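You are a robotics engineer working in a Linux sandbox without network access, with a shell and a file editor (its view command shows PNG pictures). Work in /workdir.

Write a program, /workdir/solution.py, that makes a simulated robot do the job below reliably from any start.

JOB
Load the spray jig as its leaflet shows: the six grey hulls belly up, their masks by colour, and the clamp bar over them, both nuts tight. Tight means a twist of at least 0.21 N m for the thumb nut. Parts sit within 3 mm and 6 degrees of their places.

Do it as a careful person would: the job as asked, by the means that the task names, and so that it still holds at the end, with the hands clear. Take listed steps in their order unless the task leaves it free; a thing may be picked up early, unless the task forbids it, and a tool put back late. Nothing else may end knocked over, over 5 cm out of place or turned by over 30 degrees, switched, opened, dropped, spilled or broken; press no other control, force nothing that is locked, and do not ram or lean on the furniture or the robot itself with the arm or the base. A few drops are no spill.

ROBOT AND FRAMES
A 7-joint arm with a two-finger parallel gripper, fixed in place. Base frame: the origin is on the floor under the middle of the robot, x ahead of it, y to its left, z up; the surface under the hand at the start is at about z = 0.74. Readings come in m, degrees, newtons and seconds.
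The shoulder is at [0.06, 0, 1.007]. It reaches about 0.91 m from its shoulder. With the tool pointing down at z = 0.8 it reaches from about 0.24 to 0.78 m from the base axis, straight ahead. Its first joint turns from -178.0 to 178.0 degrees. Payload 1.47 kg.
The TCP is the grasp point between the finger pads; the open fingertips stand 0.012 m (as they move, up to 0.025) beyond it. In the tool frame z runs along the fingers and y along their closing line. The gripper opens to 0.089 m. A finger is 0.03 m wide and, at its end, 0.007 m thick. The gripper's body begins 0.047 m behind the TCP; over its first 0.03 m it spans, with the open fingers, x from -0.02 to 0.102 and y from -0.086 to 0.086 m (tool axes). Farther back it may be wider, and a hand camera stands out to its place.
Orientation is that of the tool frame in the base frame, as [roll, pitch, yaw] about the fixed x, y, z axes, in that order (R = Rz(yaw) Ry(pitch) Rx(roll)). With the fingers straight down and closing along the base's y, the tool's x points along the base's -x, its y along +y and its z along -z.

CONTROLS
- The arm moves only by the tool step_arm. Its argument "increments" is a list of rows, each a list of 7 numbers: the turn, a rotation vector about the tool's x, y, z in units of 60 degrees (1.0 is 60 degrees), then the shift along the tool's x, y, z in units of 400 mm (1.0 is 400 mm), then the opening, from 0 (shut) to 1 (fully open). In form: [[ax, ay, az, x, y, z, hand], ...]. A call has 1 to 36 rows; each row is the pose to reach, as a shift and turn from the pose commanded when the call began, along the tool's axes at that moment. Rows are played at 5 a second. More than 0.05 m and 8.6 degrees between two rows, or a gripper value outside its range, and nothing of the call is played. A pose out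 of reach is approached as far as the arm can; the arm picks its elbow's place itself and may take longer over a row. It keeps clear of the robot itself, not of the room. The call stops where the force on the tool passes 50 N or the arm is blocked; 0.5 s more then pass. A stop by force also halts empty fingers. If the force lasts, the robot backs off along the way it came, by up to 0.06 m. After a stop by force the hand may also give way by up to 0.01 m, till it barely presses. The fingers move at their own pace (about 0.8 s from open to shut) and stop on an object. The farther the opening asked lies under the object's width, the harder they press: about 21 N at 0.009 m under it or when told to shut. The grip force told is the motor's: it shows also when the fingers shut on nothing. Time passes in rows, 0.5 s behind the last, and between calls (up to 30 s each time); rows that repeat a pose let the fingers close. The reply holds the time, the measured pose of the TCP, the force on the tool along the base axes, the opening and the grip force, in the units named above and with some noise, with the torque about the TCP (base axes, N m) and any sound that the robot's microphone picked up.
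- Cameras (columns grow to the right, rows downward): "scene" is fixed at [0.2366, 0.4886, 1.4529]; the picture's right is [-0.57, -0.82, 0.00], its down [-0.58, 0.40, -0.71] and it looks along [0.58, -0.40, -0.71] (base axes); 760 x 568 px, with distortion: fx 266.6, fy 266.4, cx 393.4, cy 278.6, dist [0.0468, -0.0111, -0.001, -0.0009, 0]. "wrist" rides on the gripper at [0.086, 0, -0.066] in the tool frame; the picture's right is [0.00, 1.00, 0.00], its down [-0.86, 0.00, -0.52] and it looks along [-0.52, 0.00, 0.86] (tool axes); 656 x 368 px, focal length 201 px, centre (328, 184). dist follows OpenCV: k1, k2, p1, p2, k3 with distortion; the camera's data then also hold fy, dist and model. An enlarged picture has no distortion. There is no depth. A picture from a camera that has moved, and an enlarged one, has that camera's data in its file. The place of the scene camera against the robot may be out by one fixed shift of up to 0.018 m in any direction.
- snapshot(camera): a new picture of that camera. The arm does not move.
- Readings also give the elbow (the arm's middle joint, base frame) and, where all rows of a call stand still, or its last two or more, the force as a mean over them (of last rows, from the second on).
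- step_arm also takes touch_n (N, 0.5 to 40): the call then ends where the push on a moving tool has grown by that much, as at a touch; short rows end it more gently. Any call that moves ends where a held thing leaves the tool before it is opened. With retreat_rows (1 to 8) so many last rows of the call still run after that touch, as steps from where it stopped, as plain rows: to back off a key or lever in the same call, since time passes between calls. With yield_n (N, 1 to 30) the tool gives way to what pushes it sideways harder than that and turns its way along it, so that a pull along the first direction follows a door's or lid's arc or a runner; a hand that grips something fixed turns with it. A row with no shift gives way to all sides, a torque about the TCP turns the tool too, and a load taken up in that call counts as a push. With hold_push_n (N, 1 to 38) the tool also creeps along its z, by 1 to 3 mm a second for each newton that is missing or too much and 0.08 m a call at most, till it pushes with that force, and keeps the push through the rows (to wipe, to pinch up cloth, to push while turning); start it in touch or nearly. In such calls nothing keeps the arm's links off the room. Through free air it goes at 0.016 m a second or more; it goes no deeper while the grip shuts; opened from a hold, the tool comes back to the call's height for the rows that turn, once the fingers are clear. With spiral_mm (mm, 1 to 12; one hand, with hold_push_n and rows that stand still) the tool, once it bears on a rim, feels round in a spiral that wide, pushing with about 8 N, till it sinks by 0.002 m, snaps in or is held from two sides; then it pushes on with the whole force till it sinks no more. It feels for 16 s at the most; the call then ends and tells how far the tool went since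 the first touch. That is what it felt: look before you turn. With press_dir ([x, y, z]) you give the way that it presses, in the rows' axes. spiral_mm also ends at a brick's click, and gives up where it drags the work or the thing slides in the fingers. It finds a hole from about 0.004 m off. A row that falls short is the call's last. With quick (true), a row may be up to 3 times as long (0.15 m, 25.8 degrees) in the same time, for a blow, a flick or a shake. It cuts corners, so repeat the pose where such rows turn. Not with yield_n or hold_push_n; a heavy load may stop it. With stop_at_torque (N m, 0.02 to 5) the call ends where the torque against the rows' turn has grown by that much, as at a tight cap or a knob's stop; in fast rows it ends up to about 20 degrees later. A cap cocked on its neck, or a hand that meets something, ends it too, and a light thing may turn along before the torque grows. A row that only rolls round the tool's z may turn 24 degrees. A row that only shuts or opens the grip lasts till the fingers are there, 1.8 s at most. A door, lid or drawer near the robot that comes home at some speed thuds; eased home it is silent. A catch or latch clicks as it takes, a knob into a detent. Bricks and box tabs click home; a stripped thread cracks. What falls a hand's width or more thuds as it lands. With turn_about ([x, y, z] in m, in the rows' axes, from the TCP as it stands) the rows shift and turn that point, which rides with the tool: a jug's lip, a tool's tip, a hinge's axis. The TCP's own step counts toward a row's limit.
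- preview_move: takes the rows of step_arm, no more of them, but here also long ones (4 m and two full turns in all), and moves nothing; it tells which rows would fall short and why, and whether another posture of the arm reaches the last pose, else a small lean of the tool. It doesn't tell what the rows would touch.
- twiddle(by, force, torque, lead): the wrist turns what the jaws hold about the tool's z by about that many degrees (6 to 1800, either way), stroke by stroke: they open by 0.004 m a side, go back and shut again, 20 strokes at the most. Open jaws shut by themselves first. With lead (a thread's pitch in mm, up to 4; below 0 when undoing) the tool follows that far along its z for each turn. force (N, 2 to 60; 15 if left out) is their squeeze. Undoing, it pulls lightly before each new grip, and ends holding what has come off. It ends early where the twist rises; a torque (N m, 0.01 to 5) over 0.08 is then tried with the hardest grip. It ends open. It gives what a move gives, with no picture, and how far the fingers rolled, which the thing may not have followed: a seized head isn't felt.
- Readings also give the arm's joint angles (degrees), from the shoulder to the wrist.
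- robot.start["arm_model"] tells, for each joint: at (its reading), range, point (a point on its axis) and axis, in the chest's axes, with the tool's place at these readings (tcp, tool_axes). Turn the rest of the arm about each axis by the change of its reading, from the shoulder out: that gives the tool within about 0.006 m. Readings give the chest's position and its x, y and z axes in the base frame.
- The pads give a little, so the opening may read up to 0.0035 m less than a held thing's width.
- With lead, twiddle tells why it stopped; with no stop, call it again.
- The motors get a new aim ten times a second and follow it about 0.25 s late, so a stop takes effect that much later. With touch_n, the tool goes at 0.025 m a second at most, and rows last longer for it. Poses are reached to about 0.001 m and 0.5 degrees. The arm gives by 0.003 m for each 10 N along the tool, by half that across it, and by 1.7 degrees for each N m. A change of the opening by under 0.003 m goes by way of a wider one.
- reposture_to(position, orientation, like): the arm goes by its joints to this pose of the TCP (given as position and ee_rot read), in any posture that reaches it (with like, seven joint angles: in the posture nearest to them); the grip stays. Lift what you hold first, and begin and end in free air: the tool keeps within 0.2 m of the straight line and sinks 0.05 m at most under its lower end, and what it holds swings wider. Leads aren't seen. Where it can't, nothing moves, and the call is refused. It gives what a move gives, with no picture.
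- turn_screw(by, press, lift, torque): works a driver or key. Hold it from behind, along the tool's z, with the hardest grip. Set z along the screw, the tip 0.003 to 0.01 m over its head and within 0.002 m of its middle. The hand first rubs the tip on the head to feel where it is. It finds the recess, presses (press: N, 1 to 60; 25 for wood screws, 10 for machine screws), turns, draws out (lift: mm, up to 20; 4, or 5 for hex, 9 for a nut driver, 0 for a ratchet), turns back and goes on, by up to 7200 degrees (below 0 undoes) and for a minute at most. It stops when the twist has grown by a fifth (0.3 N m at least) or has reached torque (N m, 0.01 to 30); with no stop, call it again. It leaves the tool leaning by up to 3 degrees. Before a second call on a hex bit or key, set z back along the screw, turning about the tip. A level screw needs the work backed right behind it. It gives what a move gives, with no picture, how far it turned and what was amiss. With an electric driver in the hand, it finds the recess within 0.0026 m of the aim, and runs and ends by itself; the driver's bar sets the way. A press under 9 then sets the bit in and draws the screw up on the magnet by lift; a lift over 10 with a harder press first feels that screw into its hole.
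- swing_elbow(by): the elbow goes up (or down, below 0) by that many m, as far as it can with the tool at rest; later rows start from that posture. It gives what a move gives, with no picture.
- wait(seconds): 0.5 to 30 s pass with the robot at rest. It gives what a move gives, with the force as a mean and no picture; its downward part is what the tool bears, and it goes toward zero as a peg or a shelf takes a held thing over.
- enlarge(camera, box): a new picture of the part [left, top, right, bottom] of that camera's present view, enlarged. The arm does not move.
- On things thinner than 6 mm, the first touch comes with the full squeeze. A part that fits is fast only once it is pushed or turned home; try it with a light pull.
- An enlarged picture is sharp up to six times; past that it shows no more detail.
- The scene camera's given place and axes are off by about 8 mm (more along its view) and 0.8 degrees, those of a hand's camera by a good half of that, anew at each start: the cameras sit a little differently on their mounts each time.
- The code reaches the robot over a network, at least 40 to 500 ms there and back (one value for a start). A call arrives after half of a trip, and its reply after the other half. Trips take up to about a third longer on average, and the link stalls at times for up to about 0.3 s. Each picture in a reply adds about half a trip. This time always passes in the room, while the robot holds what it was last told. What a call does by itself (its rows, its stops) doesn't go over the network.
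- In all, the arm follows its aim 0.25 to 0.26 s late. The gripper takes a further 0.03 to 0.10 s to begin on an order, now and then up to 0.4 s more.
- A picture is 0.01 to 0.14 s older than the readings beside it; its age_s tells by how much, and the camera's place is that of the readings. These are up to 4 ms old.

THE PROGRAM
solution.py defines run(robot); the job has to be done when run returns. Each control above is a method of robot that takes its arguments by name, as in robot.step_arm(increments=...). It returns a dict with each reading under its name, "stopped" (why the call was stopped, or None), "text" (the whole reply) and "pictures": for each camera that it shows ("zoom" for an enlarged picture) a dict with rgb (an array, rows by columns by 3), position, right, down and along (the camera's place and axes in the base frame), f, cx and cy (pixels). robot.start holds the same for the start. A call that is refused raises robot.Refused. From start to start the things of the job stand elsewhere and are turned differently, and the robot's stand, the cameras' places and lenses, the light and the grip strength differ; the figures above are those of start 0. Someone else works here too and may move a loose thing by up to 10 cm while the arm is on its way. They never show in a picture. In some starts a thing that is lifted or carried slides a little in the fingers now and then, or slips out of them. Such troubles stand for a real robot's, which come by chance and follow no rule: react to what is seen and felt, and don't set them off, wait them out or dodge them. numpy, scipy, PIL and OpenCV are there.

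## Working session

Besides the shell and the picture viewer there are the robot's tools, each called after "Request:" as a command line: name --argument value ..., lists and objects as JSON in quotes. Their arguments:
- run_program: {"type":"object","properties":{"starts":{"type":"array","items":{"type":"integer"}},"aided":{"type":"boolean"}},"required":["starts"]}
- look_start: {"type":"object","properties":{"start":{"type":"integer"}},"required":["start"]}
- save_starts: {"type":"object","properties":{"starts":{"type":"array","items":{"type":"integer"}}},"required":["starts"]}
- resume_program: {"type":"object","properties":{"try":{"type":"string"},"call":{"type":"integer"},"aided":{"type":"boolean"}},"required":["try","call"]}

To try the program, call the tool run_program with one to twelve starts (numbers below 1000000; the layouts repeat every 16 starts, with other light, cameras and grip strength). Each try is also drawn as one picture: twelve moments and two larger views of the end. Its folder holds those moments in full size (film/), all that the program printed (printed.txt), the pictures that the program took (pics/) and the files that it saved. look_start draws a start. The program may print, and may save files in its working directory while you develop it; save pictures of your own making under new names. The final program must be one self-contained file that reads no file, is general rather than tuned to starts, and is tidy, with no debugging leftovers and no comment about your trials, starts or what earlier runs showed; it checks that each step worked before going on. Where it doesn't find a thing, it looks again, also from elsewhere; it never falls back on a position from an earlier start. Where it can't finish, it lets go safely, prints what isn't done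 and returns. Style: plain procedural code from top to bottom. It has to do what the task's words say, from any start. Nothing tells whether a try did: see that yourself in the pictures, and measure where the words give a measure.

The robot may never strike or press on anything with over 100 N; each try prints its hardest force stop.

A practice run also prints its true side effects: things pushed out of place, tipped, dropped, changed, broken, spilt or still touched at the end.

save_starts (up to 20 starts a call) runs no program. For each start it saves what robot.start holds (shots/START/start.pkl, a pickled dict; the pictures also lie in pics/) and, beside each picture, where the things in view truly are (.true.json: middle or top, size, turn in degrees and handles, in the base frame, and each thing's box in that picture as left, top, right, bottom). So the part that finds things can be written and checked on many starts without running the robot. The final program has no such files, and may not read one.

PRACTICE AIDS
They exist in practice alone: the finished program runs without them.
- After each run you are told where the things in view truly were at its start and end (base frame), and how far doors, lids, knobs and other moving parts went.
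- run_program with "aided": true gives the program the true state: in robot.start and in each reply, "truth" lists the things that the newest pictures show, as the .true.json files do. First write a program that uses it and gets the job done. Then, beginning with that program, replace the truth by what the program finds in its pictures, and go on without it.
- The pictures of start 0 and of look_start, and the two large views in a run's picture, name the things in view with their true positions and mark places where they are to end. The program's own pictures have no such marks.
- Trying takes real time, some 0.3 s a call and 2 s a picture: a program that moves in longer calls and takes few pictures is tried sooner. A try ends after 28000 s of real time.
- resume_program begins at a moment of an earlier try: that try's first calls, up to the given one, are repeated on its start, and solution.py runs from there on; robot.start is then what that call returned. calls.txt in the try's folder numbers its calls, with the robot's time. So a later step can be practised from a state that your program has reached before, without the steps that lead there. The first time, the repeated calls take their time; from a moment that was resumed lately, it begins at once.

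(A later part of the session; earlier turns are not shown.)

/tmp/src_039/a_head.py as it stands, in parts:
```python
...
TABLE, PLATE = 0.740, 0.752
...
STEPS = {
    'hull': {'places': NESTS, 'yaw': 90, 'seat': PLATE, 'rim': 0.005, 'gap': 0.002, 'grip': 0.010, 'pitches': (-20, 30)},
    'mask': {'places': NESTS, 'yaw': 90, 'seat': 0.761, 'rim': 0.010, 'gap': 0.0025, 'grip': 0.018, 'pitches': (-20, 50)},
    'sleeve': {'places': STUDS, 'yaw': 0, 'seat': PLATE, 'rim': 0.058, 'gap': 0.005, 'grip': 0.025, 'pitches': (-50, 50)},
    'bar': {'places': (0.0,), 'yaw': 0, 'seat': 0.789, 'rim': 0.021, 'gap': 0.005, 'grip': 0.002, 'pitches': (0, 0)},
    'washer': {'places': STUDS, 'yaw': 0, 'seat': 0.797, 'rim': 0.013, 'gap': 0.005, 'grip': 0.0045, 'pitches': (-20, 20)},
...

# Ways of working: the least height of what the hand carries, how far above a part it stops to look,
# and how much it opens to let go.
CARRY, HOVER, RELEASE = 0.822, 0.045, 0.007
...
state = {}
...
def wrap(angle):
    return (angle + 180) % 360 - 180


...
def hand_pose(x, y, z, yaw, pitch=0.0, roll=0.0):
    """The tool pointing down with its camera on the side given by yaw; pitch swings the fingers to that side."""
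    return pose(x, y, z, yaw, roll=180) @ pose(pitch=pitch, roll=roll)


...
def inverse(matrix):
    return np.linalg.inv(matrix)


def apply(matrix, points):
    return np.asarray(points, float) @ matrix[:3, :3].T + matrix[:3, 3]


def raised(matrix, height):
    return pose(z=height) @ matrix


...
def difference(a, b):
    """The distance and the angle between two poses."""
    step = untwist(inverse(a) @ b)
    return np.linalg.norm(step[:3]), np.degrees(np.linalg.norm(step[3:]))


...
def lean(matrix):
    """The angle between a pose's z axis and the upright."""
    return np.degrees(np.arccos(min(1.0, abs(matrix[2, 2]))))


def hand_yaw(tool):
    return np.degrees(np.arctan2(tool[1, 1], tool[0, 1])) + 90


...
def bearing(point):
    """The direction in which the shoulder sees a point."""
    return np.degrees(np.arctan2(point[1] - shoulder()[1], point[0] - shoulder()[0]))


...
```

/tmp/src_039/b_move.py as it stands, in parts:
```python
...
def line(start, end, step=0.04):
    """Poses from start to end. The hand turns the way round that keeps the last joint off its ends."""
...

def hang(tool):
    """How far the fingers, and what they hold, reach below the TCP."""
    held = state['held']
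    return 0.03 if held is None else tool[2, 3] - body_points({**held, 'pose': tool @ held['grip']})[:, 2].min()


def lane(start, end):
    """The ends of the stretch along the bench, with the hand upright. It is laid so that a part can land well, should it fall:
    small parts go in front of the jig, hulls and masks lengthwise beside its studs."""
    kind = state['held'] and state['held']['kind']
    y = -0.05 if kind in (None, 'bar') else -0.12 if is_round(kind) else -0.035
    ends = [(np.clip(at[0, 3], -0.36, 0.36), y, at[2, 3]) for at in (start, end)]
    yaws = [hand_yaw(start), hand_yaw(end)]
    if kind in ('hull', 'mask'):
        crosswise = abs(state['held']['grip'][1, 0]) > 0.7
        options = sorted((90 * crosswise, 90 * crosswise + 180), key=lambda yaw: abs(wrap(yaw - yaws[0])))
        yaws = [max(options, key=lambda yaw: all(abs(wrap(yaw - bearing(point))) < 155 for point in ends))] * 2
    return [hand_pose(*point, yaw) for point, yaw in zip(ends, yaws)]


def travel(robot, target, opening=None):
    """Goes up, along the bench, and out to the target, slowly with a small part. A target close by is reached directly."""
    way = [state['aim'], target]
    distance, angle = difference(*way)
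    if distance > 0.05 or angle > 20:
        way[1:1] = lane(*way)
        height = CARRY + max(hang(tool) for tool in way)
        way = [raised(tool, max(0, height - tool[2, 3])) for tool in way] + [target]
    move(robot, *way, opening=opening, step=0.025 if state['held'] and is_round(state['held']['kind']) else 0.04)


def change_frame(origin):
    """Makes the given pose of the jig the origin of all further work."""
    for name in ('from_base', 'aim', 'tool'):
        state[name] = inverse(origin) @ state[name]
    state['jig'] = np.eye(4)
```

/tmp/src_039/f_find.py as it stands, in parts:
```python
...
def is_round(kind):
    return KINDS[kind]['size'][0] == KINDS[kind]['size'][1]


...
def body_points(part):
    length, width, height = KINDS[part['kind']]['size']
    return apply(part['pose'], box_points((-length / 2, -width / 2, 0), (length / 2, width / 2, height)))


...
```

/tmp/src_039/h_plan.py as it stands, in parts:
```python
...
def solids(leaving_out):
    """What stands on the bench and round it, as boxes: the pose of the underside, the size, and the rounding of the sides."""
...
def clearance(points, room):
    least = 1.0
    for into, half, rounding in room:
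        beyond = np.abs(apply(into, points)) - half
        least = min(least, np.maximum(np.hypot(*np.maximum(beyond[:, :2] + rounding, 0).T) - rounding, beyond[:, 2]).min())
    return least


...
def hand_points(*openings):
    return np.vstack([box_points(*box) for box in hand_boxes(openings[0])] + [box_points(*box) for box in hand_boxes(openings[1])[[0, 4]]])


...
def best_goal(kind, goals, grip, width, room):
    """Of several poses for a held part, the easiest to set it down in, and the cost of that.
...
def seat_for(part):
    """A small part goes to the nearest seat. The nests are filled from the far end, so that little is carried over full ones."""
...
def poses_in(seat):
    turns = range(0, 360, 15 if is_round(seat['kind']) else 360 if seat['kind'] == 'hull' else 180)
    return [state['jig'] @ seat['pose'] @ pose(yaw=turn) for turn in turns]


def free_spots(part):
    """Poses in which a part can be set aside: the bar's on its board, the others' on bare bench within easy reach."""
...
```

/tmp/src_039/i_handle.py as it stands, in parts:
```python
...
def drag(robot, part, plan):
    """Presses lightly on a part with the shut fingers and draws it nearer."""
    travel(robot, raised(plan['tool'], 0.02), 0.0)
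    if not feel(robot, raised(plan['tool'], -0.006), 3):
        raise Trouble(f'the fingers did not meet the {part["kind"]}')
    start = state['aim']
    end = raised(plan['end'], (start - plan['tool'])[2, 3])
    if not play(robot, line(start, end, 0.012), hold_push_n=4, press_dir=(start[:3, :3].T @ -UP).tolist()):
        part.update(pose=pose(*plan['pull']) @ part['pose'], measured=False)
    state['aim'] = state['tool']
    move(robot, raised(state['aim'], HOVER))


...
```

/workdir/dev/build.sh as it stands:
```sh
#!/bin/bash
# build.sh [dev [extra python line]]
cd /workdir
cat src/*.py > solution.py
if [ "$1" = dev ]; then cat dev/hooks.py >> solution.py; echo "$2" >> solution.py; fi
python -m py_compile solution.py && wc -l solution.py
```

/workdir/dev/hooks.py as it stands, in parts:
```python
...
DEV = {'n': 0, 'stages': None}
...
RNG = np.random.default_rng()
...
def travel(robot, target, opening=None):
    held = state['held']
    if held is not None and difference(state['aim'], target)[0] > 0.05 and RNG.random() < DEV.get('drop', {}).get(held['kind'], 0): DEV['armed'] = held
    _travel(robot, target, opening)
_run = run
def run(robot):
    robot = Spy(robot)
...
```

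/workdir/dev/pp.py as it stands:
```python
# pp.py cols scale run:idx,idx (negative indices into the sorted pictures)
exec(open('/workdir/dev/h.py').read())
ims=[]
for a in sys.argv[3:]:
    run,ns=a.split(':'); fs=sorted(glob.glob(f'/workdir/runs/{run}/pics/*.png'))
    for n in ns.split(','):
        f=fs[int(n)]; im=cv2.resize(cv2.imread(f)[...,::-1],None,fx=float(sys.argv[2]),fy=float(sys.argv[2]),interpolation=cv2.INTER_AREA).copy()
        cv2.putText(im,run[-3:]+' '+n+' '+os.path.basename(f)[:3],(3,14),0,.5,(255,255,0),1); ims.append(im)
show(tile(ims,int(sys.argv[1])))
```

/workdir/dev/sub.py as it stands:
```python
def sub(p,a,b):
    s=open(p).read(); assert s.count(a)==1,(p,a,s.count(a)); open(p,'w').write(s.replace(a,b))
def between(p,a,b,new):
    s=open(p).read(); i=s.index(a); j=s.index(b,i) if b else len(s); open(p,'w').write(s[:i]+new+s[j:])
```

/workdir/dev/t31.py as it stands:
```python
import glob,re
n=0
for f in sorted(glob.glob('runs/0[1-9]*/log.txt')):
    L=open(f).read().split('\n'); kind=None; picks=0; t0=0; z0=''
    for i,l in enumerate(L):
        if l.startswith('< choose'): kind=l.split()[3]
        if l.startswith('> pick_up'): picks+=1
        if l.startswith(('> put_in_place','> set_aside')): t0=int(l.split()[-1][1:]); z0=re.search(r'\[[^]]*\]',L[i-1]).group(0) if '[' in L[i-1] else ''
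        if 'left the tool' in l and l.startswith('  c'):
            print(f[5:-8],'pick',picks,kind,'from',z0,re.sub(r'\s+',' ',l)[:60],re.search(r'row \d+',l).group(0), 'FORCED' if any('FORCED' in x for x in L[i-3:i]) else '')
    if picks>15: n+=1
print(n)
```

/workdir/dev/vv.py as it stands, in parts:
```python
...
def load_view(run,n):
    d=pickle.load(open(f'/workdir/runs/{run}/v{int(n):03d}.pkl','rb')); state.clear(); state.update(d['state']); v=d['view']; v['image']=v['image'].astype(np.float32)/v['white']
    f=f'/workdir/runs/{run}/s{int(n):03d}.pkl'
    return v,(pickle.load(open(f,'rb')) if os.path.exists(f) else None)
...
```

View /workdir/v.png

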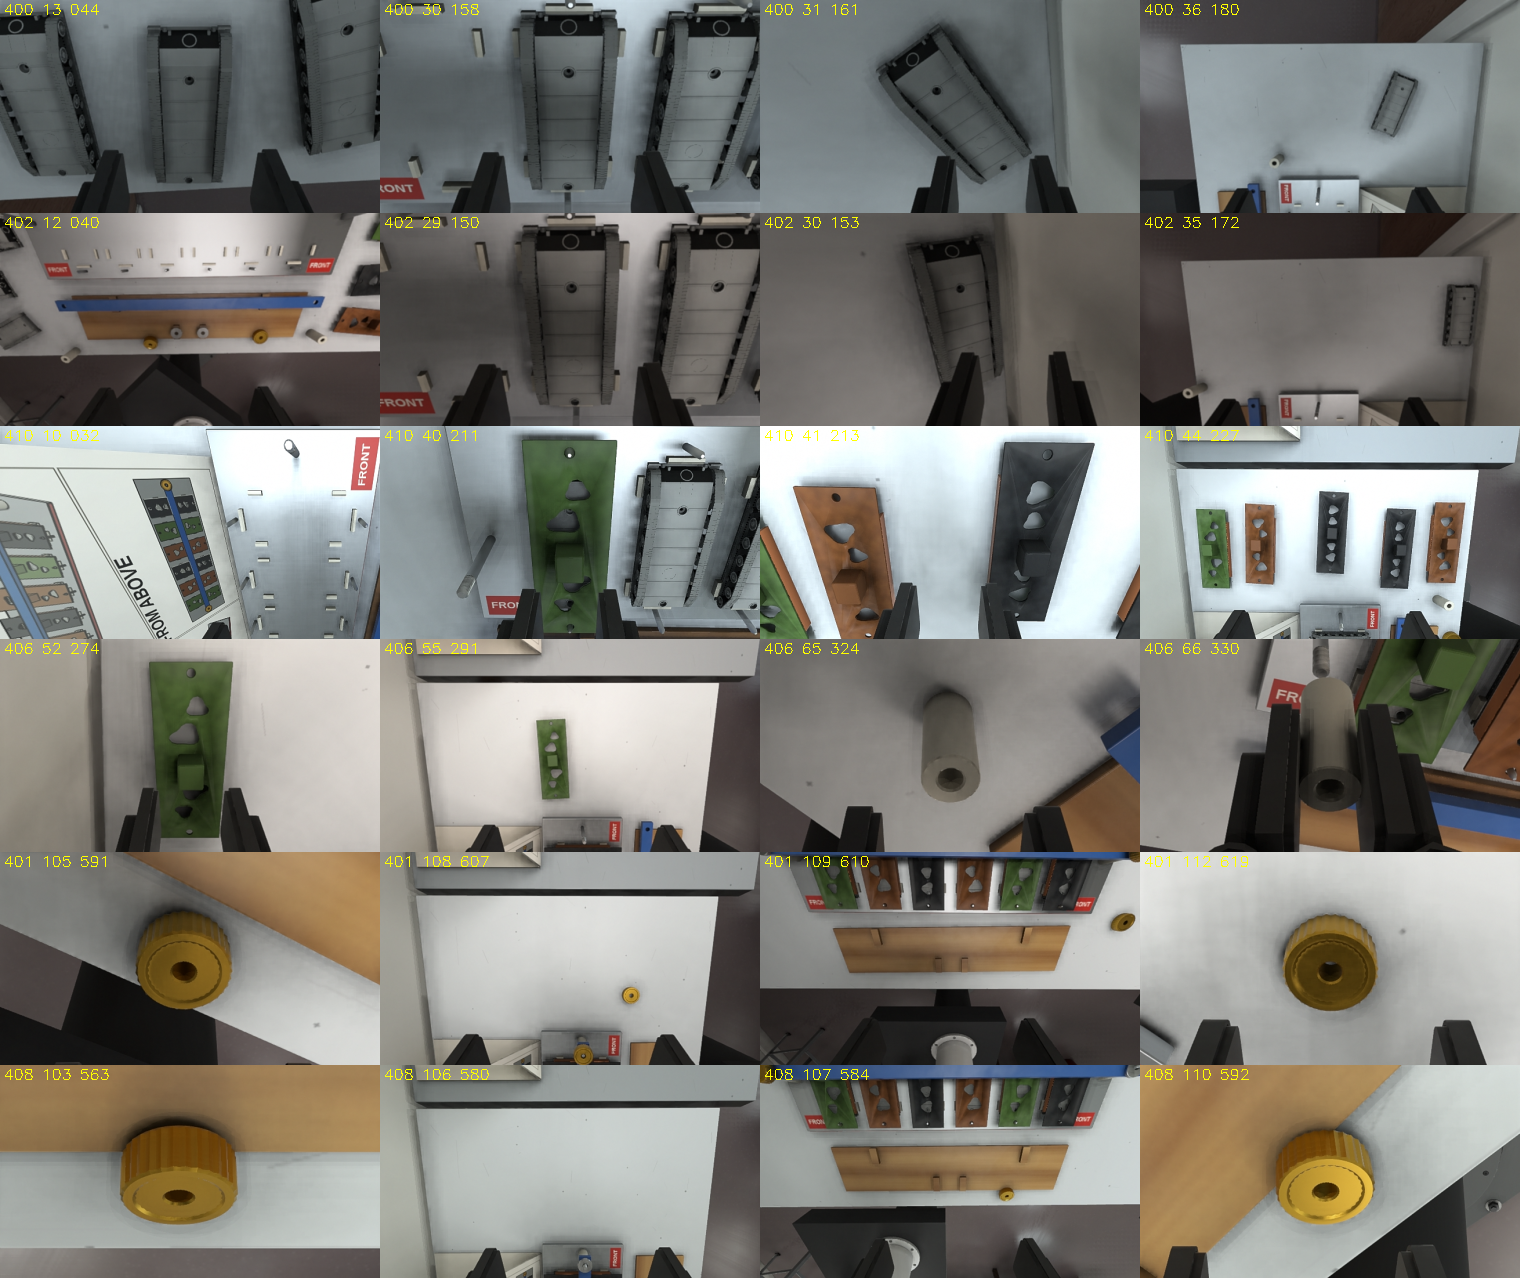

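```bash
cd /workdir; python dev/pp.py 4 0.58 039_start402:108,109,110,114 039_start400:46,47,56,57 039_start402:30,37,38,39; for r in 301 302 304 306 308 311 312 315; do echo == $r; awk '/< choose .* nut/{f=1} /> put_in_place/{if(f){print prev2; print prev}; f=0} {prev2=prev; prev=$0}' runs/034_start$r/log.txt | cut -c1-110; done; python dev/t31.py 2>/dev/null | tail -20
```

```text
== 301
  c368 t630 step 1 [ 271.8 -189.8  768.7] hy14.4 l0.6 F[0.7 0.2 0.7] Tz-0.03 w27.8/28 q[-53   3  -8 153   0  2
  c369 t632 step 4 [ 271.8 -189.   787.5] hy14.4 l0.6 F[0.8 0.  0.2] Tz-0.01 w27.8/28 q[-53   0  -8 152  -1  2
  c522 t996 step 1 [ 269.4 -189.5  769.1] hy14.5 l0.6 F[-0.1 -0.1  0.8] Tz-0.01 w28.0/28 q[-30   4 -30 153   3
  c523 t998 step 4 [ 269.8 -189.9  789. ] hy14.5 l0.6 F[ 1.   0.1 -0.2] Tz-0.01 w28.0/28 q[-30  -1 -31 153  -2
== 302
  c357 t697 step 1 [-148.2 -173.4  773.9] hy120.0 l0.3 F[-0.7  0.2  0. ] Tz0.02 w27.8/22 q[ 12  -7  44 161  12
  c358 t699 step 4 [-148.2 -173.4  794.5] hy120.0 l0.3 F[ 0.5  0.5 -0.6] Tz-0.01 w27.8/22 q[ 15 -13  42 161  1
  c496 t1102 step 1 [ 118.6 -155.4  773.9] hy90.0 l0.4 F[-0.1  0.5  0.7] Tz0.02 w27.8/22 q[  5   7   6 146  -1
  c497 t1103 step 4 [ 118.3 -156.2  793. ] hy90.0 l0.4 F[ 0.3 -0.5 -0.9] Tz0.00 w27.8/22 q[  5   4   6 146   0
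== 304
  c432 t794 step 1 [ 300.3 -189.3  769. ] hy15.7 l0.4 F[-0.4  0.1  0. ] Tz-0.02 w28.1/22 q[-47   0 -12 156   0
  c433 t795 step 4 [ 299.7 -190.1  789.5] hy15.6 l0.4 F[-0.6  1.1 -0.5] Tz0.02 w28.1/22 q[-47  -4 -12 156  -2 
  c576 t1179 step 1 [ 300.4 -190.4  769.3] hy15.8 l0.4 F[ 0.3  1.6 -0.5] Tz0.01 w28.2/22 q[-27   0 -32 156   0
  c577 t1181 step 4 [ 300.9 -189.8  789.9] hy15.8 l0.4 F[ 0.2  0.3 -0.1] Tz0.02 w28.2/22 q[-28  -4 -32 156  -6
== 306
  c376 t740 step 1 [ 137.2 -174.1  775.1] hy29.7 l0.9 F[0.1 0.  0.2] Tz-0.02 w27.9/28 q[  7  -2  15 157   1  2
  c377 t742 step 4 [ 136.4 -174.3  794.4] hy29.7 l0.9 F[ 0.7  0.5 -1.4] Tz0.00 w27.9/28 q[  7  -6  15 157   3 
  c537 t1233 step 1 [ 270.2 -190.   769.1] hy32.4 l0.5 F[-1.   0.1 -0.1] Tz-0.02 w27.5/28 q[  5   9  -2 145   
  c538 t1234 step 4 [ 269.6 -190.2  789.6] hy32.4 l0.5 F[-0.8 -0.2 -0.1] Tz-0.01 w27.5/28 q[  5   5  -2 145   
== 308
== 311
  c492 t961 step 1 [  67.8 -151.8  774.2] hy89.8 l0.9 F[-0.1  0.2  0. ] Tz0.02 w28.0/21 q[  5   8  22 145  -7 
  c493 t962 step 4 [  68.2 -151.9  794.8] hy89.8 l0.9 F[-0.5 -0.2 -0.9] Tz0.03 w28.0/21 q[  4   5  24 145  -3 
  c648 t1368 step 1 [-270.7 -190.3  768. ] hy137.7 l0.3 F[ 0.3 -0.4 -0.2] Tz0.02 w28.3/21 q[ 38  14  38 142 -1
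  c649 t1369 step 4 [-270.7 -190.6  787.5] hy137.7 l0.3 F[-0.1 -0.4  0. ] Tz0.03 w28.3/21 q[ 36  10  41 142 -1
== 312
  c408 t728 step 1 [-300.8  -69.8  768.6] hy118.5 l0.8 F[-0.2 -0.2  0. ] Tz0.05 w27.5/28 q[-17   0  46 158   1
  c409 t730 step 4 [-299.6  -69.   789.6] hy118.6 l0.7 F[ 0.1  0.  -0.7] Tz0.00 w27.5/28 q[-15  -6  46 157   9
  c557 t1118 step 1 [-299.4  -69.1  768.4] hy118.5 l0.5 F[ 0.1 -0.9  0.5] Tz-0.02 w27.6/28 q[ 16   0  12 157  
  c558 t1120 step 4 [-299.8  -69.2  789.6] hy118.5 l0.5 F[ 0.5  0.7 -1.1] Tz-0.01 w27.6/28 q[ 17  -5  12 157  
== 315
  c385 t650 step 1 [-330.1 -129.8  768.8] hy150.8 l0.3 F[0.5 1.1 0.5] Tz-0.04 w28.2/22 q[ 21   0  25 157   0  
  c386 t651 step 4 [-330.  -131.6  789.1] hy150.8 l0.3 F[-0.8 -0.5 -0.9] Tz0.04 w28.2/22 q[ 22  -5  25 157   5
  c539 t1148 step 1 [-330.1 -130.5  768.4] hy150.7 l0.5 F[ 0.5  1.1 -0.1] Tz0.03 w28.0/22 q[ 16   0  30 157   
  c540 t1150 step 4 [-331.1 -130.6  788.6] hy150.7 l0.5 F[ 0.8  0.5 -0.4] Tz0.01 w28.0/21 q[ 16  -5  30 157   
012_start107 pick 17 sleeve from [-262.7    1.9  804.6]  c322 t620 step 11 [-207.2 -35.4 868.1] hy105.0 l0.2 F[-1.3  row 9 
012_start110 pick 8 mask from [310.6 -79.5 798.3]  c157 t265 step 21 [310.8 -79.2 798.7] hy-6.7 l0.1 F[-0.1 0. row 1 
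012_start110 pick 18 washer from [  -9.9 -105.2  795.2]  c348 t579 step 1 [ -35.6 -159.1 781.3] hy90.0 l0.3 F[-0.4 - row 1 
014_start110 pick 16 bar from [ -10.4 -105.4  796.5]  c308 t534 step 8 [-10.3 -32.9 844.9] hy0.3 l0.1 F[-1.3 -0.6 row 6 
014_start112 pick 11 mask from [342.8  61.3 798.6]  c225 t394 step 19 [296.7 0.3 860.6] hy23.2 l0.2 F[ 0. -0.3  row 10 
015_start116 pick 14 sleeve from [-254.2   40.7  805.4]  c280 t552 step 19 [-255.2 -53. 867.3] hy105.1 l0.3 F[-0.1 - row 9 
018_start135 pick 17 washer from [  28.9 -157.1  797.4]  c412 t843 step 20 [216.4 -8.3 845.8] hy60.1 l0.1 F[-1.2 0.  row 19 
018_start137 pick 19 nut from [ 148.4 -172.9  796.8]  c382 t724 step 17 [ 152.8 -120.8 851.1] hy102.8 l0.2 F[-0.2 row 8 
028_start141 pick 21 washer from [ -25.6 -170.4  801. ]  c407 t760 step 1 [ 23.5 -161.1 782.6] hy90.0 l9.4 F[-0.3 0. row 1 
028_start144 pick 17 washer from [   0.2 -109.   796.3]  c360 t768 step 1 [ 24.7 -162.6 781. ] hy90.1 l10.2 F[-0.1 0 row 1 
028_start144 pick 23 washer from [   0.2 -109.   796.3]  c509 t1162 step 1 [ -24. -161.2 779.8] hy90.1 l9.7 F[ 0.5 - row 1 
034_start308 pick 8 mask from [332.7 -81.3 798.9]  c171 t337 step 20 [220.1 2.9 860.9] hy29.0 l0.3 F[-1.8 1.9  row 11 
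034_start311 pick 11 mask from [329.7  55.2 798.9]  c226 t409 step 20 [282.2 0.9 861.9] hy23.1 l0.4 F[-0.2 1.1  row 10 
034_start311 pick 12 mask from [330.   26.3 797.7]  c253 t482 step 19 [268.3 2.6 862.5] hy30.3 l0.2 F[-0.3 1.2  row 10 
036_start309 pick 16 bar from [ -20.4 -118.8  796.1]  c341 t648 step 2 [ -21.2 -119.8 793.8] hy179.3 l0.1 F[ 0.5  row 2 
036_start311 pick 22 mask from [335.8  32.7 798.9]  c543 t1333 step 25 [320. -31.2 859.9] hy0.4 l0.7 F[-0.6 2.5 row 7 
037_start307 pick 17 mask from [350.4 -13.9 799.4]  c406 t1092 step 31 [ 30.4 -34. 862.5] hy0.6 l0.2 F[-1.1 1.6 row 14 
038_start300 pick 4 bar from [  -0.1 -109.3  795.4]  c121 t262 step 8 [ 0.1 -106.9 797.6] hy-179.8 l0.2 F[0.5 0. row 1 
038_start301 pick 6 washer from [-197.6  -88.9  788.3]  c165 t362 step 16 [-208.5 -73.3 852.2] hy120.0 l4.2 F[-0.2  row 13 
42
```

View /workdir/v.png

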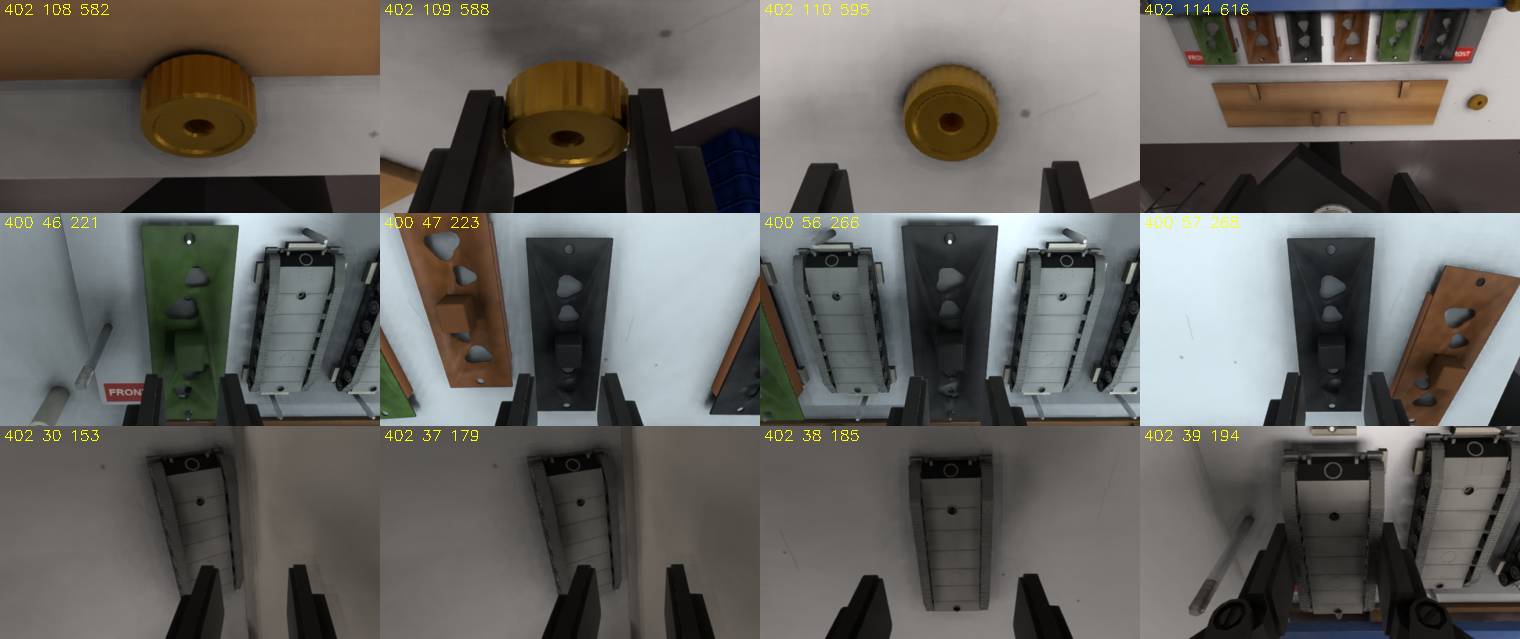

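```bash
cd /workdir; cat > /tmp/e2.py <<'E'
exec(open('/workdir/dev/sub.py').read())
P='/workdir/src/b_move.py'
between(P,'def lane(start, end):','def change_frame','''def lane(start, end):
    """The ends of the stretch along the bench, with the hand upright. It is laid so that a part can land well, should it fall:
    small parts go over the flat middle of the board, hulls and masks lengthwise beside the studs."""
    kind = state['held'] and state['held']['kind']
    y = -0.137 if holds_small_part() else -0.05 if kind in (None, 'bar') else -0.035
    ends = [(np.clip(at[0, 3], -0.36, 0.36), y, TABLE if holds_small_part() else at[2, 3]) for at in (start, end)]
    yaws = [hand_yaw(start), hand_yaw(end)]
    if kind in ('hull', 'mask'):
        crosswise = abs(state['held']['grip'][1, 0]) > 0.7
        options = sorted((90 * crosswise, 90 * crosswise + 180), key=lambda yaw: abs(wrap(yaw - yaws[0])))
        yaws = [max(options, key=lambda yaw: all(abs(wrap(yaw - bearing(point))) < 155 for point in ends))] * 2
    return [hand_pose(*point, yaw) for point, yaw in zip(ends, yaws)]


def stretch(ends, depth):
    """Two poses, raised till what hangs that far below them clears the jig.
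    Where the hand has room, a small part stays just above the other loose things."""
    def above(height):
        return [raised(tool, max(0, height + depth - tool[2, 3])) for tool in ends]

    part = state['held']
    if holds_small_part():
        tops = [body_points(other)[:, 2].max() for other in state['parts'] if other is not part and other['seat'] is None]
        low = above(max(tops + [0.76]) + 0.014)
        points = np.vstack([hand_points(part['width'], part['width']), body_points({**part, 'pose': part['grip']})])
        if clearance(np.vstack([apply(tool, points) for tool in line(*low, 0.01)]), solids(part)) > 0.01:
            return low
    return above(CARRY)


def travel(robot, target, opening=None):
    """Goes up, along the bench, and out to the target, slowly with a small part. A target close by is reached directly."""
    way = [state['aim'], target]
    distance, angle = difference(*way)
    if distance > 0.05 or angle > 20:
        way[1:1] = lane(*way)
        depth = max(hang(tool) for tool in way)
        way = [tool for ends in zip(way, way[1:]) for tool in stretch(ends, depth)] + [target]
    move(robot, *way, opening=opening, step=0.025 if holds_small_part() else 0.04)


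''')
sub(P,'''def hang(tool):''','''def holds_small_part():
    return state['held'] is not None and is_round(state['held']['kind'])


def hang(tool):''')
sub('/workdir/src/i_handle.py',"raised(plan['tool'], -0.006), 3)","raised(plan['tool'], -0.01), 3)")
sub('/workdir/src/a_head.py',"the least height of what the hand carries,","the height at which a carried part clears the jig,")
E
python /tmp/e2.py
cat > dev/t43.py <<'E'
# paths of small parts from logged states
exec(open('/workdir/dev/vv.py').read())
import re
def move(robot,*targets,opening=None,step=0.04):
    last=None; out=[]
    for t in targets:
        if last is None or difference(last,t)[0]>0.002: out.append('(%.0f %.0f %.0f l%.0f)'%(*t[:2,3]*1000,(t[2,3]-hang(t))*1000,lean(t)))
        last=t
    print('   ',*out)
for run in sys.argv[1:]:
    L=open(f'/workdir/runs/{run}/log.txt').read().split('\n'); n=None
    for l in L:
        if l.startswith('  photo'): n=int(l.split()[1][1:])
        if l.startswith('< choose'): way=l.split()[2]; kind=l.split()[3]
        if l.startswith('> pick_up') and is_round(kind):
            v,s=load_view(run,n)
            part=min([p for p in state['parts'] if p['kind']==kind],key=lambda p:np.linalg.norm((p['pose']-s['prior'])[:3,3])); part['pose']=s['at']; part['measured']=True
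            plan=globals()[way](part)
            if not plan: continue
            part.update(grip=inverse(plan['tool'])@plan['pose'],width=plan['width']); state['held']=part; state['aim']=raised(plan['tool'],0.02)
            goals=poses_in(seat_for(part)) if way=='seating_plan' else free_spots(part)
            _,goal=best_goal(kind,goals,part['grip'],part['width'],solids(part))
            t=time.time(); print(run[-3:],kind,way[:4],end=''); travel(None,raised(goal@inverse(part['grip']),(STEPS[kind]['rim'] if way=='seating_plan' else 0.005)+0.012))
print(time.time()-t)
E
python dev/t43.py 034_start301 034_start311 034_start304 034_start312
```

```text
301 sleeve seat    (-193 -158 796 l0) (-193 -137 796 l0) (-212 -137 796 l0) (-212 -137 822 l0) (-212 -0 822 l0)
301 sleeve seat    (168 -155 776 l0) (168 -137 776 l0) (212 -137 776 l0) (212 -137 822 l0) (212 -0 822 l0)
301 washer seat    (-28 -169 775 l20) (-28 -137 774 l0) (-211 -137 774 l0) (-211 -137 822 l0) (-211 -4 823 l20)
301 washer seat    (20 -172 775 l10) (20 -137 774 l0) (205 -137 774 l0) (205 -137 822 l0) (205 -4 823 l10)
301 nut regr    (-100 -171 777 l20) (-100 -137 774 l0) (267 -137 774 l0) (267 -192 778 l20) (267 -192 757 l20)
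301 nut seat    (272 -189 774 l1) (272 -137 774 l0) (212 -137 774 l0) (212 -137 822 l0) (212 0 822 l0)
301 nut regr    (78 -168 775 l10) (78 -137 774 l0) (263 -137 774 l0) (263 -194 775 l10) (263 -194 757 l10)
301 nut seat    (270 -189 774 l0) (270 -137 774 l0) (-212 -137 774 l0) (-212 -137 822 l0) (-212 0 822 l0)
311 sleeve seat    (-254 -109 790 l0) (-254 -137 791 l0) (-212 -137 791 l0) (-212 -137 822 l0) (-212 0 822 l0)
311 sleeve seat    (240 -146 776 l0) (240 -137 776 l0) (212 -137 776 l0) (212 -137 822 l0) (212 -0 822 l0)
311 washer seat    (-25 -164 774 l0) (-25 -137 774 l0) (-212 -137 774 l0) (-212 -137 822 l0) (-212 -0 822 l0)
311 washer seat    (25 -164 774 l0) (25 -137 774 l0) (212 -137 774 l0) (212 -137 822 l0) (212 -0 822 l0)
311 nut seat    (68 -152 800 l1) (68 -137 801 l0) (212 -137 801 l0) (212 -137 822 l0) (212 1 822 l0)
311 nut regr    (-150 -182 774 l8) (-150 -137 774 l0) (-273 -137 774 l0) (-273 -185 780 l40) (-273 -185 757 l40)
311 nut seat    (-271 -191 774 l0) (-271 -137 774 l0) (-212 -137 774 l0) (-212 -137 822 l0) (-212 1 822 l0)
304 sleeve seat    (428 -70 790 l0) (360 -137 790 l0) (212 -137 790 l0) (212 -137 822 l0) (212 -0 822 l0)
304 sleeve seat    (-264 -68 776 l0) (-264 -137 776 l0) (-212 -137 776 l0) (-212 -137 822 l0) (-212 -0 822 l0)
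304 washer seat    (-25 -168 775 l20) (-25 -137 774 l0) (-209 -137 774 l0) (-209 -137 822 l0) (-209 -3 823 l20)
304 washer seat    (25 -168 775 l20) (25 -137 774 l0) (210 -137 774 l0) (210 -137 822 l0) (210 -4 823 l20)
304 nut regr    (-74 -163 775 l10) (-74 -137 774 l0) (293 -137 774 l0) (293 -192 775 l10) (293 -192 757 l10)
304 nut seat    (301 -189 774 l1) (301 -137 774 l0) (212 -137 774 l0) (212 -137 822 l0) (212 0 822 l0)
304 nut regr    (83 -206 777 l20) (83 -137 774 l0) (297 -137 774 l0) (297 -193 777 l20) (297 -193 757 l20)
304 nut seat    (301 -190 774 l0) (301 -137 774 l0) (-212 -137 774 l0) (-212 -137 822 l0) (-212 0 822 l0)
312 sleeve seat    (-247 -157 791 l10) (-247 -137 790 l0) (-212 -137 790 l0) (-212 -137 822 l0) (-212 1 823 l10)
312 sleeve seat    (196 -206 776 l0) (196 -137 776 l0) (212 -137 776 l0) (212 -137 822 l0) (212 -0 822 l0)
312 washer seat    (-25 -172 774 l10) (-25 -137 774 l0) (-212 -137 774 l0) (-212 -137 822 l0) (-212 -8 822 l10)
312 washer seat    (25 -165 774 l1) (25 -137 774 l0) (211 -137 774 l0) (211 -137 822 l0) (211 -1 822 l0)
312 nut regr    (-113 -176 779 l20) (-113 -137 777 l0) (-298 -137 777 l0) (-298 -73 779 l20) (-298 -73 757 l20)
312 nut seat    (-301 -69 777 l1) (-301 -137 777 l0) (-212 -137 777 l0) (-212 -137 822 l0) (-212 1 822 l0)
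312 nut regr    (111 -191 774 l20) (111 -137 774 l0) (-301 -137 774 l0) (-301 -64 778 l10) (-301 -64 757 l10)
312 nut seat    (-300 -69 774 l0) (-300 -137 774 l0) (212 -137 774 l0) (212 -137 822 l0) (212 -0 822 l0)
0.32024645805358887
```

```bash
cd /workdir; python - <<'E'
exec(open('/workdir/dev/sub.py').read())
sub('/workdir/dev/hooks.py',"""and RNG.random() < DEV.get('drop', {}).get(held['kind'], 0): DEV['armed'] = held""","""and RNG.random() < DEV.get('drop', {}).get(held['kind'], 0) and DEV.get('row', 0) < 3:
        DEV['armed'] = held; DEV['forced'] = True; DEV['row'] = DEV.get('row', 0) + 1
    elif held is not None: DEV['row'] = 0""")
sub('/workdir/dev/hooks.py',"""_run = run
""","""_let_go = let_go
def let_go(robot):
    if DEV.pop('forced', False): del state['setbacks'][:-1]
    _let_go(robot)
_run = run
""")
E
dev/build.sh dev "DEV['stages']=('sleeve','bar','washer','nut'); DEV['screw']=False; DEV['drop']={'sleeve':.45,'bar':.3,'washer':.45,'nut':.45}"
```

```text
1606 solution.py
```

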